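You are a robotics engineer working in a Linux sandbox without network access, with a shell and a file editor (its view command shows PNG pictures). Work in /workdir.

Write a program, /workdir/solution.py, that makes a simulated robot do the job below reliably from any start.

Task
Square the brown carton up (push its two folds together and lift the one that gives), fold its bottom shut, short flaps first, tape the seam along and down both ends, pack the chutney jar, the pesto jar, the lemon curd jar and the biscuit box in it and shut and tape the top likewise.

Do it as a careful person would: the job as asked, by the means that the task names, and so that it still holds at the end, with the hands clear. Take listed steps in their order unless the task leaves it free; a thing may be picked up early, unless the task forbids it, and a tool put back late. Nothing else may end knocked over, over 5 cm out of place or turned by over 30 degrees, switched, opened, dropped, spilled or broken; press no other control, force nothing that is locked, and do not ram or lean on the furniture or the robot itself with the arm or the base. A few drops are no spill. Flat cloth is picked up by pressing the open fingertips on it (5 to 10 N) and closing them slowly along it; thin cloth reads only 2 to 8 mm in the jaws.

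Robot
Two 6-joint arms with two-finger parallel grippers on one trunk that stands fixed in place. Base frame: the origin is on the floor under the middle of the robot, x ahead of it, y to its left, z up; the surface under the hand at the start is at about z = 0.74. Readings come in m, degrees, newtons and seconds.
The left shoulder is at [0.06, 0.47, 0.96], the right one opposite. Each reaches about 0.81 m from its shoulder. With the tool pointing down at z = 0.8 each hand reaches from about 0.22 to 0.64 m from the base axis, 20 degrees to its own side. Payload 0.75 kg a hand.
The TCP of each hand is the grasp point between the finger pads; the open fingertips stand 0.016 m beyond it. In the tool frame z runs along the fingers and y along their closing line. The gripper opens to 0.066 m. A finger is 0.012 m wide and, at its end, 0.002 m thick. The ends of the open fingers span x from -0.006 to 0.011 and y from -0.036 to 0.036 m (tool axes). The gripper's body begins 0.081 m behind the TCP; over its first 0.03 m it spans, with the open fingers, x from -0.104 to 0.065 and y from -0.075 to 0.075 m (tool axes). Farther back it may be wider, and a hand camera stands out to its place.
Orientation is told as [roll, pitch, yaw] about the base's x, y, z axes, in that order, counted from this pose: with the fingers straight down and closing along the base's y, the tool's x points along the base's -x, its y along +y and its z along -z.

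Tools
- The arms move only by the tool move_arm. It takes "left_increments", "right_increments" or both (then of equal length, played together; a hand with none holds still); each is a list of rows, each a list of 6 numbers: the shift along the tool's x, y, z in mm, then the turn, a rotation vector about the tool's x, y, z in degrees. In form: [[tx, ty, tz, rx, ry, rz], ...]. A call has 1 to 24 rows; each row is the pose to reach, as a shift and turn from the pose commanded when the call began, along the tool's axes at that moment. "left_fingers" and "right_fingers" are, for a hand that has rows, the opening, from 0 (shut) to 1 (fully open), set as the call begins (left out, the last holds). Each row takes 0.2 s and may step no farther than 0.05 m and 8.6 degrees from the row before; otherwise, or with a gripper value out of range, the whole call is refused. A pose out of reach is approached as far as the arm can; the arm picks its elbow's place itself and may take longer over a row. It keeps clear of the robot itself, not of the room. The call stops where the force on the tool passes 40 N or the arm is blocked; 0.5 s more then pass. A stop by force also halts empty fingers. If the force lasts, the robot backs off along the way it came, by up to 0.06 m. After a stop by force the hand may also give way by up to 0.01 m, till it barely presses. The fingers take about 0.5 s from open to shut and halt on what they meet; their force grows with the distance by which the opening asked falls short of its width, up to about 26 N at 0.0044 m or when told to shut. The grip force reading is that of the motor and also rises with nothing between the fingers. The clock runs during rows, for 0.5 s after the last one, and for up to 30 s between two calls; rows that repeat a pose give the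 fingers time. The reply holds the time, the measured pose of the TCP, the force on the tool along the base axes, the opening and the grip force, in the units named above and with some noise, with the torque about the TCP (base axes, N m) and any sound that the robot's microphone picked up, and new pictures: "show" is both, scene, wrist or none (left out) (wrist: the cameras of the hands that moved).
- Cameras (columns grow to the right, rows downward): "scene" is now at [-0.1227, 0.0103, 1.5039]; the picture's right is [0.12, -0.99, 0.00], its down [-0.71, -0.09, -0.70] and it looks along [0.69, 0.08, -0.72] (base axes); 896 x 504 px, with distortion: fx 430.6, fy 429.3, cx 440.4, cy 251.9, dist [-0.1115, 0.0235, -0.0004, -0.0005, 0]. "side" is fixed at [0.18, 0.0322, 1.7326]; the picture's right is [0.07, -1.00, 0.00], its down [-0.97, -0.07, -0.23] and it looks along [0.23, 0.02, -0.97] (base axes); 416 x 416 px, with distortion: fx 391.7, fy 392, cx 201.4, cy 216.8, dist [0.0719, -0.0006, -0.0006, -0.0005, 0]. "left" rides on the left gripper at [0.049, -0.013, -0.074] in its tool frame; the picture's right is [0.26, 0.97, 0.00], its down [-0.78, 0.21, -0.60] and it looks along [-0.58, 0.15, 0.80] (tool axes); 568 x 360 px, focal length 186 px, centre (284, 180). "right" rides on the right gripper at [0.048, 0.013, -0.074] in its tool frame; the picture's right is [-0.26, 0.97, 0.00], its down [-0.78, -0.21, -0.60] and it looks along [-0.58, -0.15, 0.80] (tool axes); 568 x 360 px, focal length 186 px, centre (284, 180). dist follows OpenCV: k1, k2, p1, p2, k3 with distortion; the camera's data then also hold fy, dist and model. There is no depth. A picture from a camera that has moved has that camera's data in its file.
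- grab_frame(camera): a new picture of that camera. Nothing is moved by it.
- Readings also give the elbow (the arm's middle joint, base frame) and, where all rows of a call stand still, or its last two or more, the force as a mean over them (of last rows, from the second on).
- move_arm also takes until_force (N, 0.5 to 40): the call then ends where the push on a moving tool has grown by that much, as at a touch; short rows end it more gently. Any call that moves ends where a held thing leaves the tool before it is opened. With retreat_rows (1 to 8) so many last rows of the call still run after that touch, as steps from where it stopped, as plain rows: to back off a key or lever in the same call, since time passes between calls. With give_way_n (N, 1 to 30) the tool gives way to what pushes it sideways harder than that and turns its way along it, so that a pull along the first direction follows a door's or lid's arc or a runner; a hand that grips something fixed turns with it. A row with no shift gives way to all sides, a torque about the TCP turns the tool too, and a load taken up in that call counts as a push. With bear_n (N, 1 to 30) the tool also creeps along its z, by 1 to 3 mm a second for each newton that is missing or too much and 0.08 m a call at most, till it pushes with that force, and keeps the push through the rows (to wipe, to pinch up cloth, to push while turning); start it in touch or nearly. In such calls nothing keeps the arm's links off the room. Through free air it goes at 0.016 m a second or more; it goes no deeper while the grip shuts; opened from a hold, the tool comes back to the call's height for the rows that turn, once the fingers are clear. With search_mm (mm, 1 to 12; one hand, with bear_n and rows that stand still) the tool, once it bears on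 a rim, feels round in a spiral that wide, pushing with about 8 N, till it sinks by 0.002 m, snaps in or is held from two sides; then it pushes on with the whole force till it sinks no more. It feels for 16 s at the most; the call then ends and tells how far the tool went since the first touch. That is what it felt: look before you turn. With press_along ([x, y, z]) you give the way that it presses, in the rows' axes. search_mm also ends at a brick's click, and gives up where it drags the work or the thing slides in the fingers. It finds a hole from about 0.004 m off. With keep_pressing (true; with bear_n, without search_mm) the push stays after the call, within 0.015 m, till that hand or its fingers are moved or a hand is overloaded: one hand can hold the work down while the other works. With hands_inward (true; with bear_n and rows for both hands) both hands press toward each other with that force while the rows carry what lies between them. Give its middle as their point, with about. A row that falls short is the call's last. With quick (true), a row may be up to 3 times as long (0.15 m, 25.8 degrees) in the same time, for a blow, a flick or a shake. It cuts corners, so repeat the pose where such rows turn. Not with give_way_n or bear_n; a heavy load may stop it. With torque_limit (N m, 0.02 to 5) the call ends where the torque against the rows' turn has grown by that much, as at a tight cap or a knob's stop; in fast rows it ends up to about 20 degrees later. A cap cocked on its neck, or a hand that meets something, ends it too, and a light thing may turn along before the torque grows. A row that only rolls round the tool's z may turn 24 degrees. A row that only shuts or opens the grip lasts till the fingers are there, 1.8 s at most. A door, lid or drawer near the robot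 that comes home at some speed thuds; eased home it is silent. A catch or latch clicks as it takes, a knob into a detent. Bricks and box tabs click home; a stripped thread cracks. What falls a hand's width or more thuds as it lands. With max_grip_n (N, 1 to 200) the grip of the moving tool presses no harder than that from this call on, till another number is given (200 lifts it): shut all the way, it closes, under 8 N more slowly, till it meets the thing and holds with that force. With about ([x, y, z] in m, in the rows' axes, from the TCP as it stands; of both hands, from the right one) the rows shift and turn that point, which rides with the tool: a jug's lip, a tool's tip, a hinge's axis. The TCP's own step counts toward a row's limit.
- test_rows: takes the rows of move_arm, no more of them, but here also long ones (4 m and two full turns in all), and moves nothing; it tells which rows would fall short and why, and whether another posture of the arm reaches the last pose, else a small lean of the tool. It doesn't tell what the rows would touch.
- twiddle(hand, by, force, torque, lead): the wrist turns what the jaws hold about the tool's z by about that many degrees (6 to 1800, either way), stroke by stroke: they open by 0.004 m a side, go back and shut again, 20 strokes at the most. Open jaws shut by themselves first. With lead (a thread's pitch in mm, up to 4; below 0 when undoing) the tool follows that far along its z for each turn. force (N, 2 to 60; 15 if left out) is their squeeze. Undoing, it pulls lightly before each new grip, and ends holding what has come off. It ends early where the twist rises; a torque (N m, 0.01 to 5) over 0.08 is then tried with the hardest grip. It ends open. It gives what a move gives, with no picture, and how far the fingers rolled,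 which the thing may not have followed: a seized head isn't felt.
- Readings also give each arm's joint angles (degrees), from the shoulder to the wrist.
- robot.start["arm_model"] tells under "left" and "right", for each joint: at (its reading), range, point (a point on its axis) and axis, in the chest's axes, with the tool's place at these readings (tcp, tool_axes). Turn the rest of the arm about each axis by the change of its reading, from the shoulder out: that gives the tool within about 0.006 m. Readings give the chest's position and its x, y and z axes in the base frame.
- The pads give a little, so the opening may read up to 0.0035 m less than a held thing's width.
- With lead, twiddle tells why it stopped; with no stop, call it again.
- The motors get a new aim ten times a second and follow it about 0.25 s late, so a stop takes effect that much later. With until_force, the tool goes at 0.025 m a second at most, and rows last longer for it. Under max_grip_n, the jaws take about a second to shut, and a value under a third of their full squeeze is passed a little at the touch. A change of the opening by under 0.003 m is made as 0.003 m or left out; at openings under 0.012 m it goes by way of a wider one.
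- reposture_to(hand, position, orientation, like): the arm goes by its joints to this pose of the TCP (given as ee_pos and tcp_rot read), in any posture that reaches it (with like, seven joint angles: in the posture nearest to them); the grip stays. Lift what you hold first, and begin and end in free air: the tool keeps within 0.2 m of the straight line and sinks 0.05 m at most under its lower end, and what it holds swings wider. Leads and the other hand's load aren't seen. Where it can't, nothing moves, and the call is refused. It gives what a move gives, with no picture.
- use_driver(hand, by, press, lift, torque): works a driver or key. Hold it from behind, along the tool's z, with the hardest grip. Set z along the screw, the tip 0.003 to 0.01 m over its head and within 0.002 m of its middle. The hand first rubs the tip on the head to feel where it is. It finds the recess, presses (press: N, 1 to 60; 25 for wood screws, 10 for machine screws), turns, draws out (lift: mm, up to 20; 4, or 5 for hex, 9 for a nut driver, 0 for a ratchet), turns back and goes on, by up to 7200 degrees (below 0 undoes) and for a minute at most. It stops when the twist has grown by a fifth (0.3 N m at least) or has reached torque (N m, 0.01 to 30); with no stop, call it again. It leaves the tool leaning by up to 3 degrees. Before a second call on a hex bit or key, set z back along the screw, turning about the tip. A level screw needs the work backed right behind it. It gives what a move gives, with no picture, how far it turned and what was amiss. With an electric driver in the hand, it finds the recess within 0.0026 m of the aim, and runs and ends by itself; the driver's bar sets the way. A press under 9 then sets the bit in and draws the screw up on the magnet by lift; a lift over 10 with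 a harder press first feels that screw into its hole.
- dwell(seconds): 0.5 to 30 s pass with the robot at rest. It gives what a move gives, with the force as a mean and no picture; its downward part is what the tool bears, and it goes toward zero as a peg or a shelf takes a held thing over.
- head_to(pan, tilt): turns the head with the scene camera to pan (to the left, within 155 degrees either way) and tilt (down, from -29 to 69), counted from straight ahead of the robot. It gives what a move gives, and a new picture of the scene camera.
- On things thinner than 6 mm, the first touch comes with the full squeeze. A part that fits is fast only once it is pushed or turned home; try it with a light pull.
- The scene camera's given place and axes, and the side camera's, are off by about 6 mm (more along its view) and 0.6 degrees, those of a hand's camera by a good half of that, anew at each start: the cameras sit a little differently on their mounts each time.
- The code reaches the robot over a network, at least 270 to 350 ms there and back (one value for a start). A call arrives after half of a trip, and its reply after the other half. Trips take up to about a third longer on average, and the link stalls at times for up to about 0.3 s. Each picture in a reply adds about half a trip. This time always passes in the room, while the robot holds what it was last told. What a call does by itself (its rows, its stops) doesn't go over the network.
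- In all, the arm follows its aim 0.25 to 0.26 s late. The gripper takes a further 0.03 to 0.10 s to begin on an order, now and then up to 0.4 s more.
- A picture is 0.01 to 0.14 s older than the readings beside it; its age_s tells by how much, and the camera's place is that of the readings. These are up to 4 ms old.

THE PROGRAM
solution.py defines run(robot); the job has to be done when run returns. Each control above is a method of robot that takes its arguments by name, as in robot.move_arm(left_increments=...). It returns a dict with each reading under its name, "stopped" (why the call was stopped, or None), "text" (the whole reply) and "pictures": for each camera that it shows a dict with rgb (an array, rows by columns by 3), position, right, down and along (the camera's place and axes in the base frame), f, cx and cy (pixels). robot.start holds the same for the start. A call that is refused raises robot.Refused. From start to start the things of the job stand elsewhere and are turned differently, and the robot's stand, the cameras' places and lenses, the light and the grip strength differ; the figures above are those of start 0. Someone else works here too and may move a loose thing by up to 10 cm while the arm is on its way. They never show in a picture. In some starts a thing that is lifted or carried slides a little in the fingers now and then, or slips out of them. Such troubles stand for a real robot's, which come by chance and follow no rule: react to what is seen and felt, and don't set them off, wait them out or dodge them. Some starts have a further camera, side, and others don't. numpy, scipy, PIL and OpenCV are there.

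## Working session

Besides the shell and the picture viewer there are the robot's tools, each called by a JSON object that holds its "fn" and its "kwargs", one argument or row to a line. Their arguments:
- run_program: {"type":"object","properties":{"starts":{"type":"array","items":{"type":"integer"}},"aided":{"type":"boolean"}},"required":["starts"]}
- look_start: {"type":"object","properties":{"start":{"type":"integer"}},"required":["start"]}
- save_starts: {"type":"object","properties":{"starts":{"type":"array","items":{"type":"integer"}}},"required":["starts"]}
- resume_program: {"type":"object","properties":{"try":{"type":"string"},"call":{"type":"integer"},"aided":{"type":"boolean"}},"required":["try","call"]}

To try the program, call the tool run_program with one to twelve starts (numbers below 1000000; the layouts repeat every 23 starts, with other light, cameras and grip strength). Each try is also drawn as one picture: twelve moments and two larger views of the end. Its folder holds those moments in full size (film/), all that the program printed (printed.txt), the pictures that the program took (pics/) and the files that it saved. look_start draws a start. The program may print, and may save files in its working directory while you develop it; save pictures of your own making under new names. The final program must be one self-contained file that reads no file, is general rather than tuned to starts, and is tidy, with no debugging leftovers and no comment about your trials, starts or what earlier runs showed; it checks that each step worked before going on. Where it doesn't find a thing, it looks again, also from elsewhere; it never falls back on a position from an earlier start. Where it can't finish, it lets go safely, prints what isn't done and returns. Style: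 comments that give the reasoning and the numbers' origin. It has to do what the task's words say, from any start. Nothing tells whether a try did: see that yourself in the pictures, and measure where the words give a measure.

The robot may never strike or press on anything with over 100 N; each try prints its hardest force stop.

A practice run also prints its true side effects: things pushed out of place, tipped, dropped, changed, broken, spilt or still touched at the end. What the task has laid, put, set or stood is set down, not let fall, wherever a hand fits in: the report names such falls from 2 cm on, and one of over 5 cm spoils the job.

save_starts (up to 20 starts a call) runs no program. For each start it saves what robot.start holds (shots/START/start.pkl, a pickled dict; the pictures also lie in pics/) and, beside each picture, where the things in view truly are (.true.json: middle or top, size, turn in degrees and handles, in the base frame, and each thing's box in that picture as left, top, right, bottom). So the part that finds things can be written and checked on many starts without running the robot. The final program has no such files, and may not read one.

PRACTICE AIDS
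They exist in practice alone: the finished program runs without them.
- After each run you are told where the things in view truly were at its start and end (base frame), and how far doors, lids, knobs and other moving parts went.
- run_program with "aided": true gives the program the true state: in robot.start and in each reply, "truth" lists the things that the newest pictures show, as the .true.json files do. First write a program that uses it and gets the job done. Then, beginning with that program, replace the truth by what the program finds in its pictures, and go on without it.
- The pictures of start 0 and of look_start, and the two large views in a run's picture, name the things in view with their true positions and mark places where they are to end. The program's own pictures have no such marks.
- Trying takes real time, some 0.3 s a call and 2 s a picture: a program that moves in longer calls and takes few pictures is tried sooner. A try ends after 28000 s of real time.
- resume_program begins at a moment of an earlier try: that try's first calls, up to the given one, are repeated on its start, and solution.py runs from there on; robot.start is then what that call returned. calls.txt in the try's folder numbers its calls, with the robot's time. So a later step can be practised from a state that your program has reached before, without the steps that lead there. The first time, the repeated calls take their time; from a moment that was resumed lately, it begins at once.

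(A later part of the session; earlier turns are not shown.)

{"fn": "run_program", "kwargs": {
  "starts": [52,57,47,10,22,62,5,48],
  "aided": true
}}

```text
start 52: the program ran to its end; ended at 1437 s after 793 calls; force stops 0; side effects: none; picture: runs/123_start52/film.png
truly, at the start (base frame, m): brown carton middle [0.491, -0.074, 0.742], turned -82.0 degrees; chutney jar middle [0.434, 0.15, 0.778], turned -102.0 degrees; brown carton inside top [0.447, -0.081, 0.818], turned -82.0 degrees; pesto jar middle [0.514, 0.145, 0.778], turned -93.0 degrees; lemon curd jar middle [0.594, 0.14, 0.778], turned -84.0 degrees; biscuit box middle [0.673, 0.135, 0.774], turned -94.0 degrees; brown carton left bottom flap middle [0.404, -0.062, 0.748], turned to 0.0 degrees (shut 90.0, open 0.0); brown carton front bottom flap middle [0.403, -0.087, 0.742], turned to 0.0 degrees (shut 90.0, open 0.0); brown carton left wall middle [0.488, -0.05, 0.748], turned to 2.0 degrees (shut 90.0, open 0.0); brown carton back bottom flap middle [0.425, -0.236, 0.751], turned to 0.0 degrees (shut 90.0, open 0.0); brown carton back wall middle [0.513, -0.223, 0.751], turned to 178.0 degrees (shut 90.0, open 0.0); pantry tray middle [0.562, 0.142, 0.746], turned -94.0 degrees; brown carton left top flap middle [0.572, -0.037, 0.748], turned to 0.0 degrees (shut 90.0, open 0.0); brown carton front top flap middle [0.579, -0.061, 0.742], turned to 0.0 degrees (shut 90.0, open 0.0); brown carton back top flap middle [0.601, -0.21, 0.751], turned to 0.0 degrees (shut 90.0, open 0.0); yellow napkin middle [0.521, 0.499, 0.742], its own corners [[0.7, 0.323, 0.74], [0.7, 0.677, 0.74], [0.34, 0.673, 0.74], [0.34, 0.324, 0.74]], 100% lying open
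truly, at the end (base frame, m): brown carton middle [0.397, -0.046, 0.792], turned -32.0 degrees; chutney jar middle [0.417, -0.135, 0.782], turned -143.0 degrees; brown carton inside top [0.356, -0.111, 0.748], turned -32.0 degrees; pesto jar middle [0.355, -0.156, 0.781], turned 166.0 degrees; lemon curd jar middle [0.293, -0.115, 0.782], turned 173.0 degrees; biscuit box middle [0.361, -0.078, 0.776], turned -120.0 degrees; brown carton back top flap middle [0.34, -0.147, 0.843], turned to 90.2 degrees (shut 90.0, open 0.0); brown carton right top flap middle [0.411, -0.148, 0.839], turned to 90.0 degrees (shut 90.0, open 0.0); brown carton back wall middle [0.32, -0.179, 0.792], turned to 92.6 degrees (shut 90.0, open 0.0); brown carton left top flap middle [0.305, -0.077, 0.839], turned to 90.0 degrees (shut 90.0, open 0.0); brown carton front top flap middle [0.376, -0.078, 0.843], turned to 90.3 degrees (shut 90.0, open 0.0); brown carton right wall middle [0.444, -0.167, 0.792], turned to 87.4 degrees (shut 90.0, open 0.0); brown carton left wall middle [0.272, -0.058, 0.792], turned to 87.4 degrees (shut 90.0, open 0.0); brown carton back bottom flap middle [0.34, -0.147, 0.742], turned to 90.0 degrees (shut 90.0, open 0.0); brown carton left bottom flap middle [0.305, -0.077, 0.745], turned to 89.7 degrees (shut 90.0, open 0.0); brown carton front bottom flap middle [0.376, -0.078, 0.742], turned to 90.0 degrees (shut 90.0, open 0.0)
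truly, parts that move: brown carton left bottom flap turns from 90 (shut) to 0 (open) degrees: 0 at the start, -2.7 to 96.4 on the way, 89.7 at the end; brown carton front bottom flap turns from 90 (shut) to 0 (open) degrees: 0 at the start, -56.2 to 90.3 on the way, 90 at the end; brown carton left wall turns from 90 (shut) to 0 (open) degrees: 2 at the start, 2 to 135 on the way, 87.4 at the end; brown carton back bottom flap turns from 90 (shut) to 0 (open) degrees: 0 at the start, -13.4 to 90.3 on the way, 90 at the end; brown carton back wall turns from 90 (shut) to 0 (open) degrees: 178 at the start, 45 to 178 on the way, 92.6 at the end; brown carton left top flap turns from 90 (shut) to 0 (open) degrees: 0 at the start, -30.6 to 105.5 on the way, 90 at the end; brown carton front top flap turns from 90 (shut) to 0 (open) degrees: 0 at the start, -45.6 to 90.3 on the way, 90.3 at the end; brown carton back top flap turns from 90 (shut) to 0 (open) degrees: 0 at the start, -46.6 to 90.3 on the way, 90.2 at the end
While packing: a thing is no longer where it was.
ALL DONE

start 57: the program ran to its end; ended at 1438 s after 837 calls; force stops 0; side effects: none; picture: runs/123_start57/film.png
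truly, at the start (base frame, m): brown carton middle [0.383, -0.242, 0.742], turned -79.0 degrees; chutney jar middle [0.519, 0.029, 0.778], turned 49.0 degrees; brown carton inside top [0.339, -0.25, 0.818], turned -79.0 degrees; pesto jar middle [0.452, 0.073, 0.778], turned 58.0 degrees; lemon curd jar middle [0.385, 0.117, 0.778], turned 67.0 degrees; biscuit box middle [0.319, 0.161, 0.774], turned 57.0 degrees; pantry tray middle [0.412, 0.1, 0.746], turned 57.0 degrees; brown carton back wall middle [0.41, -0.389, 0.751], turned to 178.0 degrees (shut 90.0, open 0.0); brown carton back top flap middle [0.498, -0.373, 0.751], turned to 0.0 degrees (shut 90.0, open 0.0); brown carton back bottom flap middle [0.323, -0.406, 0.751], turned to 0.0 degrees (shut 90.0, open 0.0); brown carton left wall middle [0.378, -0.217, 0.748], turned to 2.0 degrees (shut 90.0, open 0.0); brown carton front top flap middle [0.47, -0.226, 0.742], turned to 0.0 degrees (shut 90.0, open 0.0); brown carton left top flap middle [0.462, -0.202, 0.748], turned to 0.0 degrees (shut 90.0, open 0.0); brown carton front bottom flap middle [0.296, -0.258, 0.742], turned to 0.0 degrees (shut 90.0, open 0.0); brown carton left bottom flap middle [0.295, -0.233, 0.748], turned to 0.0 degrees (shut 90.0, open 0.0); red tape gun middle [0.468, -0.591, 0.769], turned 21.0 degrees
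truly, at the end (base frame, m): brown carton middle [0.368, 0.0, 0.792], turned -22.0 degrees; chutney jar middle [0.28, -0.081, 0.782], turned 20.0 degrees; brown carton inside top [0.339, -0.071, 0.748], turned -22.0 degrees; pesto jar middle [0.349, -0.114, 0.781], turned -2.0 degrees; lemon curd jar middle [0.406, -0.079, 0.782], turned 56.0 degrees; biscuit box middle [0.319, 0.163, 0.774], turned 58.0 degrees; brown carton back top flap middle [0.311, -0.159, 0.878], turned to -23.1 degrees (shut 90.0, open 0.0); brown carton right top flap middle [0.45, -0.115, 0.875], turned to -22.1 degrees (shut 90.0, open 0.0); brown carton back wall middle [0.316, -0.145, 0.792], turned to 92.5 degrees (shut 90.0, open 0.0); brown carton left top flap middle [0.234, -0.03, 0.875], turned to -21.9 degrees (shut 90.0, open 0.0); brown carton front top flap middle [0.373, 0.014, 0.878], turned to -23.2 degrees (shut 90.0, open 0.0); brown carton right wall middle [0.436, -0.111, 0.792], turned to 87.5 degrees (shut 90.0, open 0.0); brown carton left wall middle [0.247, -0.035, 0.792], turned to 87.5 degrees (shut 90.0, open 0.0); brown carton back bottom flap middle [0.33, -0.11, 0.742], turned to 90.0 degrees (shut 90.0, open 0.0); brown carton right bottom flap middle [0.4, -0.098, 0.745], turned to 89.7 degrees (shut 90.0, open 0.0); pantry tray middle [0.414, 0.103, 0.746], turned 58.0 degrees
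truly, parts that move: brown carton back wall turns from 90 (shut) to 0 (open) degrees: 178 at the start, 45 to 178 on the way, 92.5 at the end; brown carton back top flap turns from 90 (shut) to 0 (open) degrees: 0 at the start, -46.2 to 3.9 on the way, -23.1 at the end; brown carton back bottom flap turns from 90 (shut) to 0 (open) degrees: 0 at the start, -13.9 to 90.3 on the way, 90 at the end; brown carton left wall turns from 90 (shut) to 0 (open) degrees: 2 at the start, 2 to 135 on the way, 87.5 at the end; brown carton front top flap turns from 90 (shut) to 0 (open) degrees: 0 at the start, -47.2 to 3.9 on the way, -23.2 at the end; brown carton left top flap turns from 90 (shut) to 0 (open) degrees: 0 at the start, -30.6 to 0.3 on the way, -21.9 at the end; brown carton front bottom flap turns from 90 (shut) to 0 (open) degrees: 0 at the start, -54.2 to 90.3 on the way, 90 at the end; brown carton left bottom flap turns from 90 (shut) to 0 (open) degrees: 0 at the start, -4.6 to 96.5 on the way, 89.7 at the end
While shutting and taping the bottom: stopped in row 7 (right hand): the held thing left the tool.
While shutting and taping the bottom: the tape does not take.
While packing: a thing is no longer where it was.
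While packing: a thing is no longer where it was.
While packing: not all things to pack are to be seen.
While packing: not all things to pack are to be seen.
NOT DONE packing

start 47: the program ran to its end; ended at 1746 s after 984 calls; force stops 0; side effects: none; picture: runs/123_start47/film.png
truly, at the start (base frame, m): brown carton middle [0.42, -0.156, 0.742], turned -81.0 degrees; chutney jar middle [0.479, 0.147, 0.778], turned -77.0 degrees; brown carton inside top [0.376, -0.163, 0.818], turned -81.0 degrees; pesto jar middle [0.554, 0.175, 0.778], turned -68.0 degrees; lemon curd jar middle [0.629, 0.203, 0.778], turned -59.0 degrees; biscuit box middle [0.704, 0.231, 0.774], turned -69.0 degrees; brown carton left bottom flap middle [0.332, -0.145, 0.748], turned to 0.0 degrees (shut 90.0, open 0.0); brown carton front bottom flap middle [0.333, -0.171, 0.742], turned to 0.0 degrees (shut 90.0, open 0.0); brown carton left wall middle [0.416, -0.131, 0.748], turned to 2.0 degrees (shut 90.0, open 0.0); brown carton left top flap middle [0.5, -0.117, 0.748], turned to 0.0 degrees (shut 90.0, open 0.0); brown carton front top flap middle [0.508, -0.142, 0.742], turned to 0.0 degrees (shut 90.0, open 0.0); brown carton back bottom flap middle [0.357, -0.319, 0.751], turned to 0.0 degrees (shut 90.0, open 0.0); brown carton back wall middle [0.445, -0.304, 0.751], turned to 178.0 degrees (shut 90.0, open 0.0); brown carton back top flap middle [0.533, -0.289, 0.751], turned to 0.0 degrees (shut 90.0, open 0.0); yellow napkin middle [0.471, 0.499, 0.742], its own corners [[0.65, 0.323, 0.74], [0.651, 0.676, 0.74], [0.29, 0.673, 0.74], [0.29, 0.324, 0.74]], 100% lying open
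truly, at the end (base frame, m): brown carton middle [0.377, -0.055, 0.792], turned -32.0 degrees; chutney jar middle [0.398, -0.143, 0.782], turned -119.0 degrees; brown carton inside top [0.336, -0.12, 0.748], turned -32.0 degrees; pesto jar middle [0.334, -0.16, 0.781], turned -175.0 degrees; lemon curd jar middle [0.27, -0.122, 0.782], turned -169.0 degrees; biscuit box middle [0.342, -0.083, 0.776], turned -120.0 degrees; brown carton back top flap middle [0.32, -0.156, 0.843], turned to 90.2 degrees (shut 90.0, open 0.0); brown carton right top flap middle [0.391, -0.157, 0.839], turned to 90.0 degrees (shut 90.0, open 0.0); brown carton back wall middle [0.3, -0.188, 0.792], turned to 92.5 degrees (shut 90.0, open 0.0); brown carton left top flap middle [0.285, -0.086, 0.839], turned to 90.0 degrees (shut 90.0, open 0.0); brown carton front top flap middle [0.356, -0.087, 0.843], turned to 90.3 degrees (shut 90.0, open 0.0); brown carton right wall middle [0.425, -0.176, 0.792], turned to 87.5 degrees (shut 90.0, open 0.0); brown carton left wall middle [0.252, -0.067, 0.792], turned to 87.5 degrees (shut 90.0, open 0.0); brown carton back bottom flap middle [0.32, -0.156, 0.742], turned to 90.0 degrees (shut 90.0, open 0.0); brown carton left bottom flap middle [0.285, -0.086, 0.745], turned to 89.7 degrees (shut 90.0, open 0.0); brown carton front bottom flap middle [0.356, -0.087, 0.742], turned to 90.0 degrees (shut 90.0, open 0.0)
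truly, parts that move: brown carton left bottom flap turns from 90 (shut) to 0 (open) degrees: 0 at the start, -1.6 to 96.3 on the way, 89.7 at the end; brown carton front bottom flap turns from 90 (shut) to 0 (open) degrees: 0 at the start, -54.8 to 90.3 on the way, 90 at the end; brown carton left wall turns from 90 (shut) to 0 (open) degrees: 2 at the start, 2 to 135 on the way, 87.5 at the end; brown carton left top flap turns from 90 (shut) to 0 (open) degrees: 0 at the start, -30.6 to 107.7 on the way, 90 at the end; brown carton front top flap turns from 90 (shut) to 0 (open) degrees: 0 at the start, -52.3 to 90.3 on the way, 90.3 at the end; brown carton back bottom flap turns from 90 (shut) to 0 (open) degrees: 0 at the start, -12.8 to 90.3 on the way, 90 at the end; brown carton back wall turns from 90 (shut) to 0 (open) degrees: 178 at the start, 45 to 178 on the way, 92.5 at the end; brown carton back top flap turns from 90 (shut) to 0 (open) degrees: 0 at the start, -53.1 to 90.4 on the way, 90.2 at the end
While shutting and taping the bottom: the tape does not take.
While shutting and taping the top: the tape does not take.
ALL DONE

start 10: the program ran to its end; ended at 1465 s after 847 calls; force stops 0; side effects: none; picture: runs/123_start10/film.png
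truly, at the start (base frame, m): brown carton middle [0.502, -0.125, 0.742], turned -86.0 degrees; chutney jar middle [0.419, 0.081, 0.778], turned -93.0 degrees; brown carton inside top [0.458, -0.129, 0.818], turned -86.0 degrees; pesto jar middle [0.498, 0.088, 0.778], turned -84.0 degrees; lemon curd jar middle [0.578, 0.096, 0.778], turned -75.0 degrees; biscuit box middle [0.658, 0.103, 0.774], turned -85.0 degrees; brown carton back bottom flap middle [0.425, -0.281, 0.751], turned to 0.0 degrees (shut 90.0, open 0.0); brown carton front bottom flap middle [0.414, -0.132, 0.742], turned to 0.0 degrees (shut 90.0, open 0.0); brown carton left bottom flap middle [0.416, -0.107, 0.748], turned to 0.0 degrees (shut 90.0, open 0.0); brown carton back wall middle [0.513, -0.275, 0.751], turned to 178.0 degrees (shut 90.0, open 0.0); brown carton left wall middle [0.5, -0.1, 0.748], turned to 2.0 degrees (shut 90.0, open 0.0); brown carton back top flap middle [0.602, -0.268, 0.751], turned to 0.0 degrees (shut 90.0, open 0.0); brown carton left top flap middle [0.585, -0.094, 0.748], turned to 0.0 degrees (shut 90.0, open 0.0); brown carton front top flap middle [0.591, -0.119, 0.742], turned to 0.0 degrees (shut 90.0, open 0.0); yellow napkin middle [0.521, 0.449, 0.742], its own corners [[0.7, 0.273, 0.74], [0.701, 0.626, 0.74], [0.34, 0.623, 0.74], [0.34, 0.274, 0.74]], 100% lying open; pantry tray middle [0.546, 0.093, 0.746], turned -85.0 degrees
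truly, at the end (base frame, m): brown carton middle [0.397, -0.05, 0.792], turned -33.0 degrees; chutney jar middle [0.42, -0.142, 0.782], turned -94.0 degrees; brown carton inside top [0.356, -0.114, 0.748], turned -33.0 degrees; pesto jar middle [0.355, -0.162, 0.781], turned -177.0 degrees; lemon curd jar middle [0.291, -0.119, 0.782], turned -173.0 degrees; biscuit box middle [0.359, -0.084, 0.776], turned -120.0 degrees; brown carton back top flap middle [0.341, -0.15, 0.843], turned to 90.2 degrees (shut 90.0, open 0.0); brown carton right top flap middle [0.412, -0.152, 0.839], turned to 90.0 degrees (shut 90.0, open 0.0); brown carton back wall middle [0.32, -0.182, 0.792], turned to 92.5 degrees (shut 90.0, open 0.0); brown carton left top flap middle [0.306, -0.08, 0.839], turned to 90.0 degrees (shut 90.0, open 0.0); brown carton front top flap middle [0.377, -0.082, 0.843], turned to 90.3 degrees (shut 90.0, open 0.0); brown carton left wall middle [0.273, -0.061, 0.792], turned to 87.5 degrees (shut 90.0, open 0.0); brown carton back bottom flap middle [0.341, -0.15, 0.742], turned to 90.0 degrees (shut 90.0, open 0.0); brown carton left bottom flap middle [0.306, -0.08, 0.745], turned to 89.7 degrees (shut 90.0, open 0.0); brown carton front bottom flap middle [0.377, -0.082, 0.742], turned to 90.0 degrees (shut 90.0, open 0.0); yellow napkin middle [0.521, 0.449, 0.742], its own corners [[0.7, 0.273, 0.74], [0.701, 0.626, 0.74], [0.34, 0.623, 0.74], [0.34, 0.274, 0.74]], 100% lying open
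truly, parts that move: brown carton back bottom flap turns from 90 (shut) to 0 (open) degrees: 0 at the start, -13.2 to 90.3 on the way, 90 at the end; brown carton front bottom flap turns from 90 (shut) to 0 (open) degrees: 0 at the start, -55.5 to 90.3 on the way, 90 at the end; brown carton left bottom flap turns from 90 (shut) to 0 (open) degrees: 0 at the start, -1.3 to 95.4 on the way, 89.7 at the end; brown carton back wall turns from 90 (shut) to 0 (open) degrees: 178 at the start, 45 to 178 on the way, 92.5 at the end; brown carton left wall turns from 90 (shut) to 0 (open) degrees: 2 at the start, 2 to 135 on the way, 87.5 at the end; brown carton back top flap turns from 90 (shut) to 0 (open) degrees: 0 at the start, -42 to 90.3 on the way, 90.2 at the end; brown carton left top flap turns from 90 (shut) to 0 (open) degrees: 0 at the start, -30.8 to 107.4 on the way, 90 at the end; brown carton front top flap turns from 90 (shut) to 0 (open) degrees: 0 at the start, -41.6 to 90.3 on the way, 90.3 at the end
ALL DONE

start 22: the program ran to its end; ended at 1395 s after 795 calls; force stops 0; side effects: none; picture: runs/123_start22/film.png
truly, at the start (base frame, m): chutney jar middle [0.396, 0.125, 0.778], turned -95.0 degrees; brown carton inside top [0.454, -0.12, 0.818], turned -115.0 degrees; pesto jar middle [0.476, 0.128, 0.778], turned -86.0 degrees; lemon curd jar middle [0.556, 0.132, 0.778], turned -77.0 degrees; biscuit box middle [0.636, 0.136, 0.774], turned -87.0 degrees; brown carton back bottom flap middle [0.349, -0.237, 0.751], turned to 0.0 degrees (shut 90.0, open 0.0); pantry tray middle [0.524, 0.131, 0.746], turned -87.0 degrees; brown carton front bottom flap middle [0.414, -0.102, 0.742], turned to 0.0 degrees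 (shut 90.0, open 0.0); brown carton left bottom flap middle [0.428, -0.08, 0.748], turned to 0.0 degrees (shut 90.0, open 0.0); brown carton back wall middle [0.43, -0.275, 0.751], turned to 178.0 degrees (shut 90.0, open 0.0); brown carton left wall middle [0.505, -0.117, 0.748], turned to 2.0 degrees (shut 90.0, open 0.0)
truly, at the end (base frame, m): chutney jar middle [0.397, -0.139, 0.782], turned -108.0 degrees; brown carton inside top [0.334, -0.119, 0.748], turned -33.0 degrees; pesto jar middle [0.334, -0.157, 0.781], turned 177.0 degrees; lemon curd jar middle [0.272, -0.122, 0.782], turned -180.0 degrees; biscuit box middle [0.338, -0.082, 0.776], turned -121.0 degrees; brown carton back top flap middle [0.318, -0.155, 0.843], turned to 90.2 degrees (shut 90.0, open 0.0); brown carton right top flap middle [0.389, -0.156, 0.839], turned to 90.0 degrees (shut 90.0, open 0.0); brown carton back wall middle [0.298, -0.187, 0.792], turned to 92.5 degrees (shut 90.0, open 0.0); brown carton left top flap middle [0.284, -0.085, 0.839], turned to 90.0 degrees (shut 90.0, open 0.0); brown carton front top flap middle [0.355, -0.086, 0.843], turned to 90.3 degrees (shut 90.0, open 0.0); brown carton left wall middle [0.251, -0.065, 0.792], turned to 87.5 degrees (shut 90.0, open 0.0); brown carton back bottom flap middle [0.318, -0.155, 0.742], turned to 90.0 degrees (shut 90.0, open 0.0); brown carton left bottom flap middle [0.284, -0.085, 0.745], turned to 89.7 degrees (shut 90.0, open 0.0); brown carton front bottom flap middle [0.355, -0.086, 0.742], turned to 90.0 degrees (shut 90.0, open 0.0); pantry tray middle [0.524, 0.13, 0.746], turned -87.0 degrees; red tape gun middle [0.526, -0.459, 0.769], turned 7.0 degrees
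truly, parts that move: brown carton back bottom flap turns from 90 (shut) to 0 (open) degrees: 0 at the start, -12.8 to 90.3 on the way, 90 at the end; brown carton front bottom flap turns from 90 (shut) to 0 (open) degrees: 0 at the start, -55.1 to 90.3 on the way, 90 at the end; brown carton left bottom flap turns from 90 (shut) to 0 (open) degrees: 0 at the start, -2.1 to 97.6 on the way, 89.7 at the end; brown carton back wall turns from 90 (shut) to 0 (open) degrees: 178 at the start, 45 to 178 on the way, 92.5 at the end; brown carton left wall turns from 90 (shut) to 0 (open) degrees: 2 at the start, 2 to 135 on the way, 87.5 at the end; brown carton back top flap turns from 90 (shut) to 0 (open) degrees: 0 at the start, -50.9 to 90.3 on the way, 90.2 at the end; brown carton front top flap turns from 90 (shut) to 0 (open) degrees: 0 at the start, -49.3 to 90.3 on the way, 90.3 at the end; brown carton left top flap turns from 90 (shut) to 0 (open) degrees: 0 at the start, -30.6 to 106.9 on the way, 90 at the end
ALL DONE

start 62: the program ran to its end; ended at 1683 s after 983 calls; force stops 0; side effects: none; picture: runs/123_start62/film.png
truly, at the start (base frame, m): chutney jar middle [0.663, 0.129, 0.778], turned 78.0 degrees; brown carton inside top [0.489, -0.097, 0.818], turned -125.0 degrees; pesto jar middle [0.583, 0.135, 0.778], turned 87.0 degrees; lemon curd jar middle [0.503, 0.141, 0.778], turned 96.0 degrees; biscuit box middle [0.423, 0.148, 0.774], turned 86.0 degrees; brown carton back bottom flap middle [0.367, -0.194, 0.751], turned to 0.0 degrees (shut 90.0, open 0.0); brown carton back wall middle [0.44, -0.245, 0.751], turned to 178.0 degrees (shut 90.0, open 0.0); brown carton front bottom flap middle [0.453,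 -0.071, 0.742], turned to 0.0 degrees (shut 90.0, open 0.0); brown carton left bottom flap middle [0.471, -0.053, 0.748], turned to 0.0 degrees (shut 90.0, open 0.0); pantry tray middle [0.535, 0.139, 0.746], turned 86.0 degrees; brown carton left wall middle [0.54, -0.102, 0.748], turned to 2.0 degrees (shut 90.0, open 0.0); brown carton back top flap middle [0.513, -0.296, 0.751], turned to 0.0 degrees (shut 90.0, open 0.0); brown carton front top flap middle [0.599, -0.173, 0.742], turned to 0.0 degrees (shut 90.0, open 0.0); brown carton left top flap middle [0.61, -0.15, 0.748], turned to 0.0 degrees (shut 90.0, open 0.0); red tape gun middle [0.487, -0.469, 0.769], turned 12.0 degrees; yellow napkin middle [0.521, 0.499, 0.742], its own corners [[0.7, 0.323, 0.74], [0.701, 0.676, 0.74], [0.34, 0.673, 0.74], [0.34, 0.324, 0.74]], 100% lying open
truly, at the end (base frame, m): brown carton middle [0.399, -0.054, 0.792], turned -33.0 degrees; chutney jar middle [0.294, -0.119, 0.782], turned -21.0 degrees; pesto jar middle [0.356, -0.158, 0.781], turned -19.0 degrees; lemon curd jar middle [0.421, -0.139, 0.782], turned 54.0 degrees; biscuit box middle [0.365, -0.079, 0.777], turned 59.0 degrees; brown carton back top flap middle [0.342, -0.154, 0.843], turned to 90.2 degrees (shut 90.0, open 0.0); brown carton right top flap middle [0.413, -0.156, 0.839], turned to 90.0 degrees (shut 90.0, open 0.0); brown carton back wall middle [0.321, -0.186, 0.792], turned to 92.4 degrees (shut 90.0, open 0.0); brown carton left top flap middle [0.307, -0.085, 0.839], turned to 90.0 degrees (shut 90.0, open 0.0); brown carton front top flap middle [0.378, -0.086, 0.843], turned to 90.3 degrees (shut 90.0, open 0.0); brown carton left wall middle [0.274, -0.065, 0.792], turned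 to 87.6 degrees (shut 90.0, open 0.0); brown carton back bottom flap middle [0.342, -0.154, 0.742], turned to 90.0 degrees (shut 90.0, open 0.0); brown carton left bottom flap middle [0.307, -0.085, 0.745], turned to 89.7 degrees (shut 90.0, open 0.0); brown carton front bottom flap middle [0.378, -0.086, 0.742], turned to 90.0 degrees (shut 90.0, open 0.0); red tape gun middle [0.494, -0.473, 0.769], turned 9.0 degrees; pantry tray middle [0.535, 0.139, 0.746], turned 86.0 degrees
truly, parts that move: brown carton back bottom flap turns from 90 (shut) to 0 (open) degrees: 0 at the start, -13 to 90.3 on the way, 90 at the end; brown carton back wall turns from 90 (shut) to 0 (open) degrees: 178 at the start, 45 to 178 on the way, 92.4 at the end; brown carton front bottom flap turns from 90 (shut) to 0 (open) degrees: 0 at the start, -53.7 to 90.3 on the way, 90 at the end; brown carton left bottom flap turns from 90 (shut) to 0 (open) degrees: 0 at the start, -1.4 to 99.3 on the way, 89.7 at the end; brown carton left wall turns from 90 (shut) to 0 (open) degrees: 2 at the start, 2 to 135 on the way, 87.6 at the end; brown carton back top flap turns from 90 (shut) to 0 (open) degrees: 0 at the start, -50.6 to 90.3 on the way, 90.2 at the end; brown carton front top flap turns from 90 (shut) to 0 (open) degrees: 0 at the start, -49.9 to 90.3 on the way, 90.3 at the end; brown carton left top flap turns from 90 (shut) to 0 (open) degrees: 0 at the start, -31 to 106 on the way, 90 at the end
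While shutting and taping the top: the tape does not take.
While shutting and taping the top: the tape does not take.
ALL DONE

start 5: the program ran to its end; ended at 1301 s after 792 calls; force stops 0; side effects: none; picture: runs/123_start5/film.png
truly, at the start (base frame, m): brown carton middle [0.365, -0.046, 0.742], turned -101.0 degrees; chutney jar middle [0.648, 0.282, 0.778], turned 98.0 degrees; brown carton inside top [0.322, -0.037, 0.818], turned -101.0 degrees; pesto jar middle [0.571, 0.26, 0.778], turned 107.0 degrees; lemon curd jar middle [0.494, 0.237, 0.778], turned 116.0 degrees; biscuit box middle [0.418, 0.215, 0.774], turned 106.0 degrees; brown carton left bottom flap middle [0.287, -0.004, 0.748], turned to 0.0 degrees (shut 90.0, open 0.0); brown carton front bottom flap middle [0.278, -0.028, 0.742], turned to 0.0 degrees (shut 90.0, open 0.0); brown carton left wall middle [0.37, -0.021, 0.748], turned to 2.0 degrees (shut 90.0, open 0.0); brown carton back bottom flap middle [0.249, -0.175, 0.751], turned to 0.0 degrees (shut 90.0, open 0.0); brown carton back wall middle [0.336, -0.193, 0.751], turned to 178.0 degrees (shut 90.0, open 0.0); brown carton left top flap middle [0.454, -0.038, 0.748], turned to 0.0 degrees (shut 90.0, open 0.0); brown carton front top flap middle [0.452, -0.063, 0.742], turned to 0.0 degrees (shut 90.0, open 0.0); pantry tray middle [0.525, 0.246, 0.746], turned 106.0 degrees; brown carton back top flap middle [0.423, -0.21, 0.751], turned to 0.0 degrees (shut 90.0, open 0.0)
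truly, at the end (base frame, m): chutney jar middle [0.269, -0.111, 0.782], turned -25.0 degrees; brown carton inside top [0.329, -0.116, 0.748], turned -33.0 degrees; pesto jar middle [0.324, -0.16, 0.78], turned -10.0 degrees; lemon curd jar middle [0.394, -0.14, 0.782], turned 64.0 degrees; biscuit box middle [0.337, -0.077, 0.776], turned 59.0 degrees; brown carton back top flap middle [0.313, -0.152, 0.843], turned to 90.2 degrees (shut 90.0, open 0.0); brown carton right top flap middle [0.384, -0.154, 0.839], turned to 90.0 degrees (shut 90.0, open 0.0); brown carton back wall middle [0.292, -0.184, 0.792], turned to 92.5 degrees (shut 90.0, open 0.0); brown carton front top flap middle [0.35, -0.084, 0.843], turned to 90.3 degrees (shut 90.0, open 0.0); brown carton left top flap middle [0.279, -0.082, 0.839], turned to 90.0 degrees (shut 90.0, open 0.0); brown carton back bottom flap middle [0.313, -0.152, 0.742], turned to 90.0 degrees (shut 90.0, open 0.0); brown carton left wall middle [0.246, -0.062, 0.792], turned to 87.5 degrees (shut 90.0, open 0.0); red tape gun middle [0.393, -0.419, 0.769], turned -8.0 degrees; brown carton left bottom flap middle [0.279, -0.082, 0.745], turned to 89.7 degrees (shut 90.0, open 0.0); brown carton front bottom flap middle [0.35, -0.084, 0.742], turned to 90.0 degrees (shut 90.0, open 0.0); pantry tray middle [0.525, 0.247, 0.746], turned 106.0 degrees
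truly, parts that move: brown carton left bottom flap turns from 90 (shut) to 0 (open) degrees: 0 at the start, -0.7 to 97.1 on the way, 89.7 at the end; brown carton front bottom flap turns from 90 (shut) to 0 (open) degrees: 0 at the start, -54 to 90.3 on the way, 90 at the end; brown carton left wall turns from 90 (shut) to 0 (open) degrees: 2 at the start, 2 to 135 on the way, 87.5 at the end; brown carton back bottom flap turns from 90 (shut) to 0 (open) degrees: 0 at the start, -12.7 to 90.3 on the way, 90 at the end; brown carton back wall turns from 90 (shut) to 0 (open) degrees: 178 at the start, 45 to 178 on the way, 92.5 at the end; brown carton left top flap turns from 90 (shut) to 0 (open) degrees: 0 at the start, -30.6 to 107.2 on the way, 90 at the end; brown carton front top flap turns from 90 (shut) to 0 (open) degrees: 0 at the start, -48.3 to 90.3 on the way, 90.3 at the end; brown carton back top flap turns from 90 (shut) to 0 (open) degrees: 0 at the start, -50.1 to 90.3 on the way, 90.2 at the end
ALL DONE

start 48: the program ran to its end; ended at 1396 s after 815 calls; force stops 0; side effects: none; picture: runs/123_start48/film.png
truly, at the start (base frame, m): brown carton middle [0.429, -0.182, 0.742], turned -73.0 degrees; chutney jar middle [0.392, 0.156, 0.778], turned -81.0 degrees; brown carton inside top [0.386, -0.195, 0.818], turned -73.0 degrees; pesto jar middle [0.468, 0.179, 0.778], turned -72.0 degrees; lemon curd jar middle [0.545, 0.202, 0.778], turned -63.0 degrees; biscuit box middle [0.622, 0.225, 0.774], turned -73.0 degrees; brown carton left bottom flap middle [0.34, -0.183, 0.748], turned to 0.0 degrees (shut 90.0, open 0.0); brown carton front bottom flap middle [0.344, -0.208, 0.742], turned to 0.0 degrees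 (shut 90.0, open 0.0); brown carton left wall middle [0.421, -0.158, 0.748], turned to 2.0 degrees (shut 90.0, open 0.0); brown carton left top flap middle [0.502, -0.132, 0.748], turned to 0.0 degrees (shut 90.0, open 0.0); brown carton front top flap middle [0.513, -0.155, 0.742], turned to 0.0 degrees (shut 90.0, open 0.0); brown carton back bottom flap middle [0.389, -0.351, 0.751], turned to 0.0 degrees (shut 90.0, open 0.0); brown carton back wall middle [0.473, -0.325, 0.751], turned to 178.0 degrees (shut 90.0, open 0.0); brown carton back top flap middle [0.558, -0.298, 0.751], turned to 0.0 degrees (shut 90.0, open 0.0); yellow napkin middle [0.471, 0.499, 0.742], its own corners [[0.65, 0.323, 0.74], [0.651, 0.676, 0.74], [0.29, 0.673, 0.74], [0.29, 0.324, 0.74]], 100% lying open
truly, at the end (base frame, m): brown carton middle [0.378, -0.052, 0.792], turned -32.0 degrees; chutney jar middle [0.402, -0.142, 0.782], turned -118.0 degrees; brown carton inside top [0.337, -0.116, 0.748], turned -32.0 degrees; pesto jar middle [0.338, -0.159, 0.781], turned -173.0 degrees; lemon curd jar middle [0.273, -0.121, 0.782], turned -170.0 degrees; biscuit box middle [0.343, -0.083, 0.776], turned -120.0 degrees; brown carton back top flap middle [0.322, -0.153, 0.843], turned to 90.2 degrees (shut 90.0, open 0.0); brown carton right top flap middle [0.393, -0.154, 0.839], turned to 90.0 degrees (shut 90.0, open 0.0); brown carton back wall middle [0.302, -0.185, 0.792], turned to 92.6 degrees (shut 90.0, open 0.0); brown carton left top flap middle [0.287, -0.083, 0.839], turned to 90.0 degrees (shut 90.0, open 0.0); brown carton front top flap middle [0.358, -0.084, 0.843], turned to 90.3 degrees (shut 90.0, open 0.0); brown carton right wall middle [0.426, -0.173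, 0.792], turned to 87.4 degrees (shut 90.0, open 0.0); brown carton left wall middle [0.254, -0.064, 0.792], turned to 87.4 degrees (shut 90.0, open 0.0); brown carton back bottom flap middle [0.322, -0.153, 0.742], turned to 90.0 degrees (shut 90.0, open 0.0); brown carton left bottom flap middle [0.287, -0.083, 0.745], turned to 89.7 degrees (shut 90.0, open 0.0); brown carton front bottom flap middle [0.358, -0.084, 0.742], turned to 90.0 degrees (shut 90.0, open 0.0)
truly, parts that move: brown carton left bottom flap turns from 90 (shut) to 0 (open) degrees: 0 at the start, -1.4 to 97.9 on the way, 89.7 at the end; brown carton front bottom flap turns from 90 (shut) to 0 (open) degrees: 0 at the start, -53.9 to 90.3 on the way, 90 at the end; brown carton left wall turns from 90 (shut) to 0 (open) degrees: 2 at the start, 2 to 135 on the way, 87.4 at the end; brown carton left top flap turns from 90 (shut) to 0 (open) degrees: 0 at the start, -30.6 to 106.9 on the way, 90 at the end; brown carton front top flap turns from 90 (shut) to 0 (open) degrees: 0 at the start, -48.3 to 90.3 on the way, 90.3 at the end; brown carton back bottom flap turns from 90 (shut) to 0 (open) degrees: 0 at the start, -13.1 to 90.3 on the way, 90 at the end; brown carton back wall turns from 90 (shut) to 0 (open) degrees: 178 at the start, 45 to 178 on the way, 92.6 at the end; brown carton back top flap turns from 90 (shut) to 0 (open) degrees: 0 at the start, -48.9 to 90.3 on the way, 90.2 at the end
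ALL DONE
```

```bash
cd /workdir && rm -rf old/src_123 && cp -r src old/src_123 && for s in 52 57 47 62; do W=170 N=30 ./L 123_start$s '\*\*|STOPPED'; done; cat src/h_pack.py
```

```text
---- 123_start52
** 530 While packing: a thing is no longer where it was. pack:2194 pack_next:2184 take_thing:2089
** 791 ALL DONE
17:41
---- 123_start57
STOPPED 335 stopped in row 7 (right hand): the held thing left the tool; the commanded pose is now the measured one swing_gun:1736
** 335 While shutting and taping the bottom: stopped in row 7 (right hand): the held thing left the tool. seal:1892 lay_tape:1791 swing_gun:1736 travel:349 move:294 send:
** 441 While shutting and taping the bottom: the tape does not take. seal:1892 lay_tape:1829
** 656 While packing: a thing is no longer where it was. pack:2194 pack_next:2184 take_thing:2089
** 791 While packing: a thing is no longer where it was. pack:2194 pack_next:2184 take_thing:2089
** 810 While packing: not all things to pack are to be seen. pack:2194 pack_next:2181
** 829 While packing: not all things to pack are to be seen. pack:2194 pack_next:2181
** 835 NOT DONE packing
17:41
---- 123_start47
** 315 While shutting and taping the bottom: the tape does not take. seal:1892 lay_tape:1829
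** 832 While shutting and taping the top: the tape does not take. seal:1892 lay_tape:1829
** 982 ALL DONE
17:41
---- 123_start62
** 740 While shutting and taping the top: the tape does not take. seal:1892 lay_tape:1829
** 831 While shutting and taping the top: the tape does not take. seal:1892 lay_tape:1829
** 981 ALL DONE
17:41


# ----------------------------------------------------------------------------
# Packing, by the left hand.
# ----------------------------------------------------------------------------
# Places in the carton: along and across from its middle, then the hand's heading from the seam's, its tilt and
# its roll.  Found by a search for the widest gap (9 mm) between things, fingers, gripper and boards.
JAR_SLOTS = (-0.059, -0.015, -37, 12, -7), (-0.021, 0.034, -95, 21, -1), (0.059, 0.033, -93, 15, 9)
BISCUIT_SLOT = 0.022, -0.033, 1, -1, -9
DEPTH = 0.018  # of the fingertips below a thing's top


class Thing:
    """A jar, or with `way` for its long direction the biscuit box; `top` is the middle of its top."""

    def __init__(self, top, way=None):
        self.top, self.way = top, way
        self.jar = way is None
        self.width, self.height = JAR if self.jar else BISCUITS

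    def near(self, other, within):
        return self.jar == other.jar and np.linalg.norm(self.top - other.top) < within

    def posts(self):
        ends = [self.top] if self.jar else np.linspace(self.top - self.way * 0.025, self.top + self.way * 0.025, 3)
        return posts(ends, 0.027, self.top[2])


def things_in(job, view, around, half):
    """The things near `around` that are not in the carton."""
    found = [*map(Thing, find_jars(view, around, half)), *(Thing(*box) for box in find_biscuits(view, around, half))]
    return [thing for thing in found if (abs((thing.top - job.carton.centre) @ job.carton.axes)[:2] > (0.11, 0.085)).any()]


def sight_things(job):
    """The things still to pack, nearest to the left shoulder first.

    A thing counts once two pictures agree on its place; a pattern on the table shifts between them.
    """
    left, middle = job.body.left, job.tray.mean(0)
    things, seen, packed = [], [], sum(thing.jar for thing in job.packed)
    for swing, back in ((0, 0.14), (25, 0.1), (0, 0.2), (-25, 0.1), (0, 0.05), (25, 0.18)):
        out = turn(Z, swing) @ unit(flat(middle - left.shoulder))
        job.body.travel({left: tips_at(flat(middle) - out * back + Z * 1.0, leaning(out, 10))}, fingers={left: 1})
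        found = things_in(job, job.eyes.look("left"), middle, 0.27)
        for thing in found:
            if any(thing.near(other, 0.007) for other in seen):
                things = [other for other in things if not thing.near(other, 0.04)] + [thing]
        seen += found
        if len(things) + len(job.packed) >= 4 and sum(thing.jar for thing in things) + packed == 3:
            break
    return sorted(things, key=lambda thing: np.linalg.norm(thing.top - left.shoulder))


def holding(top, out, tilt):
    return tips_at(top - Z * DEPTH, leaning(out, tilt))


def elbow_room(job, pose, others):
    obstacles = np.vstack([NOTHING, *(other.posts() for other in others)])
    return min(0.012, *(leeway(job.body.left, (pose[0] + Z * up, pose[1]), obstacles, job.carton) for up in (0, 0.03)))


def thing_grasp(job, thing, tilt, others):
    """How good the best way to take a thing is, and the hand's heading and tilt for it: as near to `tilt` as may be."""
    out = bearing(thing.top - job.body.left.shoulder)
    yaws = range(-60, 61, 10) if thing.jar else [wrap(bearing(thing.way) - out, 180)]
    return max((elbow_room(job, holding(thing.top, heading(out + yaw), lean), others)
                - 0.0004 * abs(lean - tilt) - 0.00003 * abs(yaw - 10), out + yaw, lean)
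               for yaw in yaws for lean in range(tilt - 6, 58, 3))


def take_thing(job, thing, tilt, others):
    """Look again from ever closer, and grip.  Returns the hand's heading and tilt."""
    body, left = job.body, job.body.left
    _, yaw, lean = thing_grasp(job, thing, tilt, others)
    for stand_off in (0.09, 0.05):
        point, axes = holding(thing.top, heading(yaw), lean)
        over = point + unit(Z - axes[:, 2]) * stand_off, axes
        body.travel({left: over}, fingers={left: 1})
        body.settle(left)
        seen = [other for other in things_in(job, job.eyes.look("left"), thing.top, 0.08) if thing.near(other, 0.025)]
        if not seen:
            raise Failed("a thing is no longer where it was")
        thing.top, thing.way = seen[0].top, seen[0].way
        if not thing.jar:
            yaw += wrap(bearing(thing.way) - yaw, 180)
    body.move({left: holding(thing.top, heading(yaw), lean)}, step=0.012)
    body.grip({left: 0}, max_grip_n=200 if thing.jar else 12)  # a hard grip would dent the biscuit box
    job.carried = thing, left.goal
    check_hold(left, thing)
    return yaw, lean


def check_hold(arm, thing):
    if abs(arm.gap + 0.0015 - thing.width) > 0.004:
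        raise Failed("the left hand has no proper hold of what it is to pack")


def stand(job):
    """Let go of the thing that the left hand has stood on the tray."""
    body, left = job.body, job.body.left
    body.grip({left: 1}, max_grip_n=200)
    job.carried = None
    body.move({left: left.shifted(unit(Z - left.goal[1][:, 2]) * 0.06)})


def put_back(job):
    """Bring the carried thing back to where it was taken, if it is still in the hand."""
    body, left = job.body, job.body.left
    thing, (point, axes) = job.carried
    if left.gap > thing.width / 2:
        if np.linalg.norm(left.goal[0] - point) > 0.02:
            body.move({left: [(flat(left.goal[0]) + Z * 1.0, left.goal[1]), (flat(point) + Z * 1.0, axes)]}, step=0.015)
            body.place({left: (point + Z * 0.03, axes)}, step=0.015)
            body.feel({left: -Z}, 0.04, lag=0.003)
    stand(job)


def bring_nearer(job, thing, yaw, lean, tilt, others):
    """A far thing is only reached with a slanting hand: stand it on the tray's emptied part to take it anew."""
    body, left = job.body, job.body.left
    obstacles = np.vstack([NOTHING, *(other.posts() for other in others)])

    def merit(top):
        return min(thing_grasp(job, Thing(top, thing.way), tilt, others)[0], distance(top[None] - Z, obstacles) - 0.035,
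                   elbow_room(job, holding(top, heading(yaw), lean), others))

    top = max(flat(midline(job.tray, 0.12, 9)) + Z * thing.top[2], key=merit)
    body.move({left: [left.shifted(Z * 0.02), holding(top + Z * 0.02, heading(yaw), lean)]}, step=0.02)
    body.move({left: holding(top, heading(yaw), lean)}, step=0.008)
    stand(job)
    thing.top = top


def put_in(job, thing, slot):
    """Carry the held thing over the spread flaps and set it down in its place."""
    body, left = job.body, job.body.left
    along, across, yaw, tilt, roll = slot

    def hand(up):
        carton = squared(job.carton)
        lean = carton.axes @ turn(Z, yaw) @ turn(X, roll)
        floor = TABLE + 2 * BOARD + 0.001 + thing.width / 2 * abs(np.sin(np.radians(roll)))
        foot = flat(carton.centre) + carton.axes @ vec(along, across, floor + up)
        return tips_at(foot + lean @ Z * (thing.height - DEPTH), lean @ leaning(-X, tilt))

    middle = flat(job.carton.centre)
    near = unit(flat(left.shoulder - middle))
    body.move({left: [left.shifted(Z * 0.04), left.shifted(Z * 0.1 + unit(flat(left.shoulder - left.tips)) * 0.03)]}, step=0.015)
    check_hold(left, thing)
    body.move({left: [(middle + near * 0.22 + Z * 1.0, left.goal[1]), (middle + near * 0.08 + Z * 1.0, hand(0)[1])]}, step=0.02)
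    if astray(job.locate(STANDING), for_packing(job)) > 0.03:
        raise Failed("the carton has been moved")
    middle = flat(job.carton.centre)
    body.move({left: (middle * 0.3 + flat(hand(0)[0]) * 0.7 + Z * 0.95, hand(0)[1])}, step=0.015)
    body.place({left: hand(0.085)}, step=0.012)
    check_hold(left, thing)
    body.move({left: hand(0.012)}, step=0.01)
    body.feel({left: -Z}, 0.024, lag=0.003)
    left.take_stock()  # or the pressing hand would drop onto the thing next to it
    with contextlib.suppress(Stopped):
        body.grip({left: min(1, (thing.width + 0.009) / 0.066)}, max_grip_n=200)
    if left.gap < thing.width + 0.002:
        raise Failed("the fingers do not open inside the carton")
    job.packed.append(thing)
    job.carried = None
    body.move({left: [left.shifted(Z * 0.02 - left.goal[1][:, 2] * 0.02), ((middle + flat(hand(0)[0])) / 2 + Z * 0.94, hand(0)[1]),
                      (middle + near * 0.08 + Z * 0.97, hand(0)[1])]}, step=0.012)
    body.move({left: (middle + near * 0.18 + Z * 1.02, hand(0)[1])})


def pack_next(job):
    things = sight_things(job)
    if not things:
        raise Failed("not all things to pack are to be seen")
    thing, *others = things
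    slot = JAR_SLOTS[sum(other.jar for other in job.packed)] if thing.jar else BISCUIT_SLOT
    yaw, lean = take_thing(job, thing, slot[3], others)
    if lean > slot[3] + 6:
        bring_nearer(job, thing, yaw, lean, slot[3], others)
        take_thing(job, thing, slot[3], others)
    put_in(job, thing, slot)


def pack(job):
    draw_to(job, for_packing(job))
    while len(job.packed) < 4:
        pack_next(job)
    job.body.travel({job.body.left: PARKED})
```

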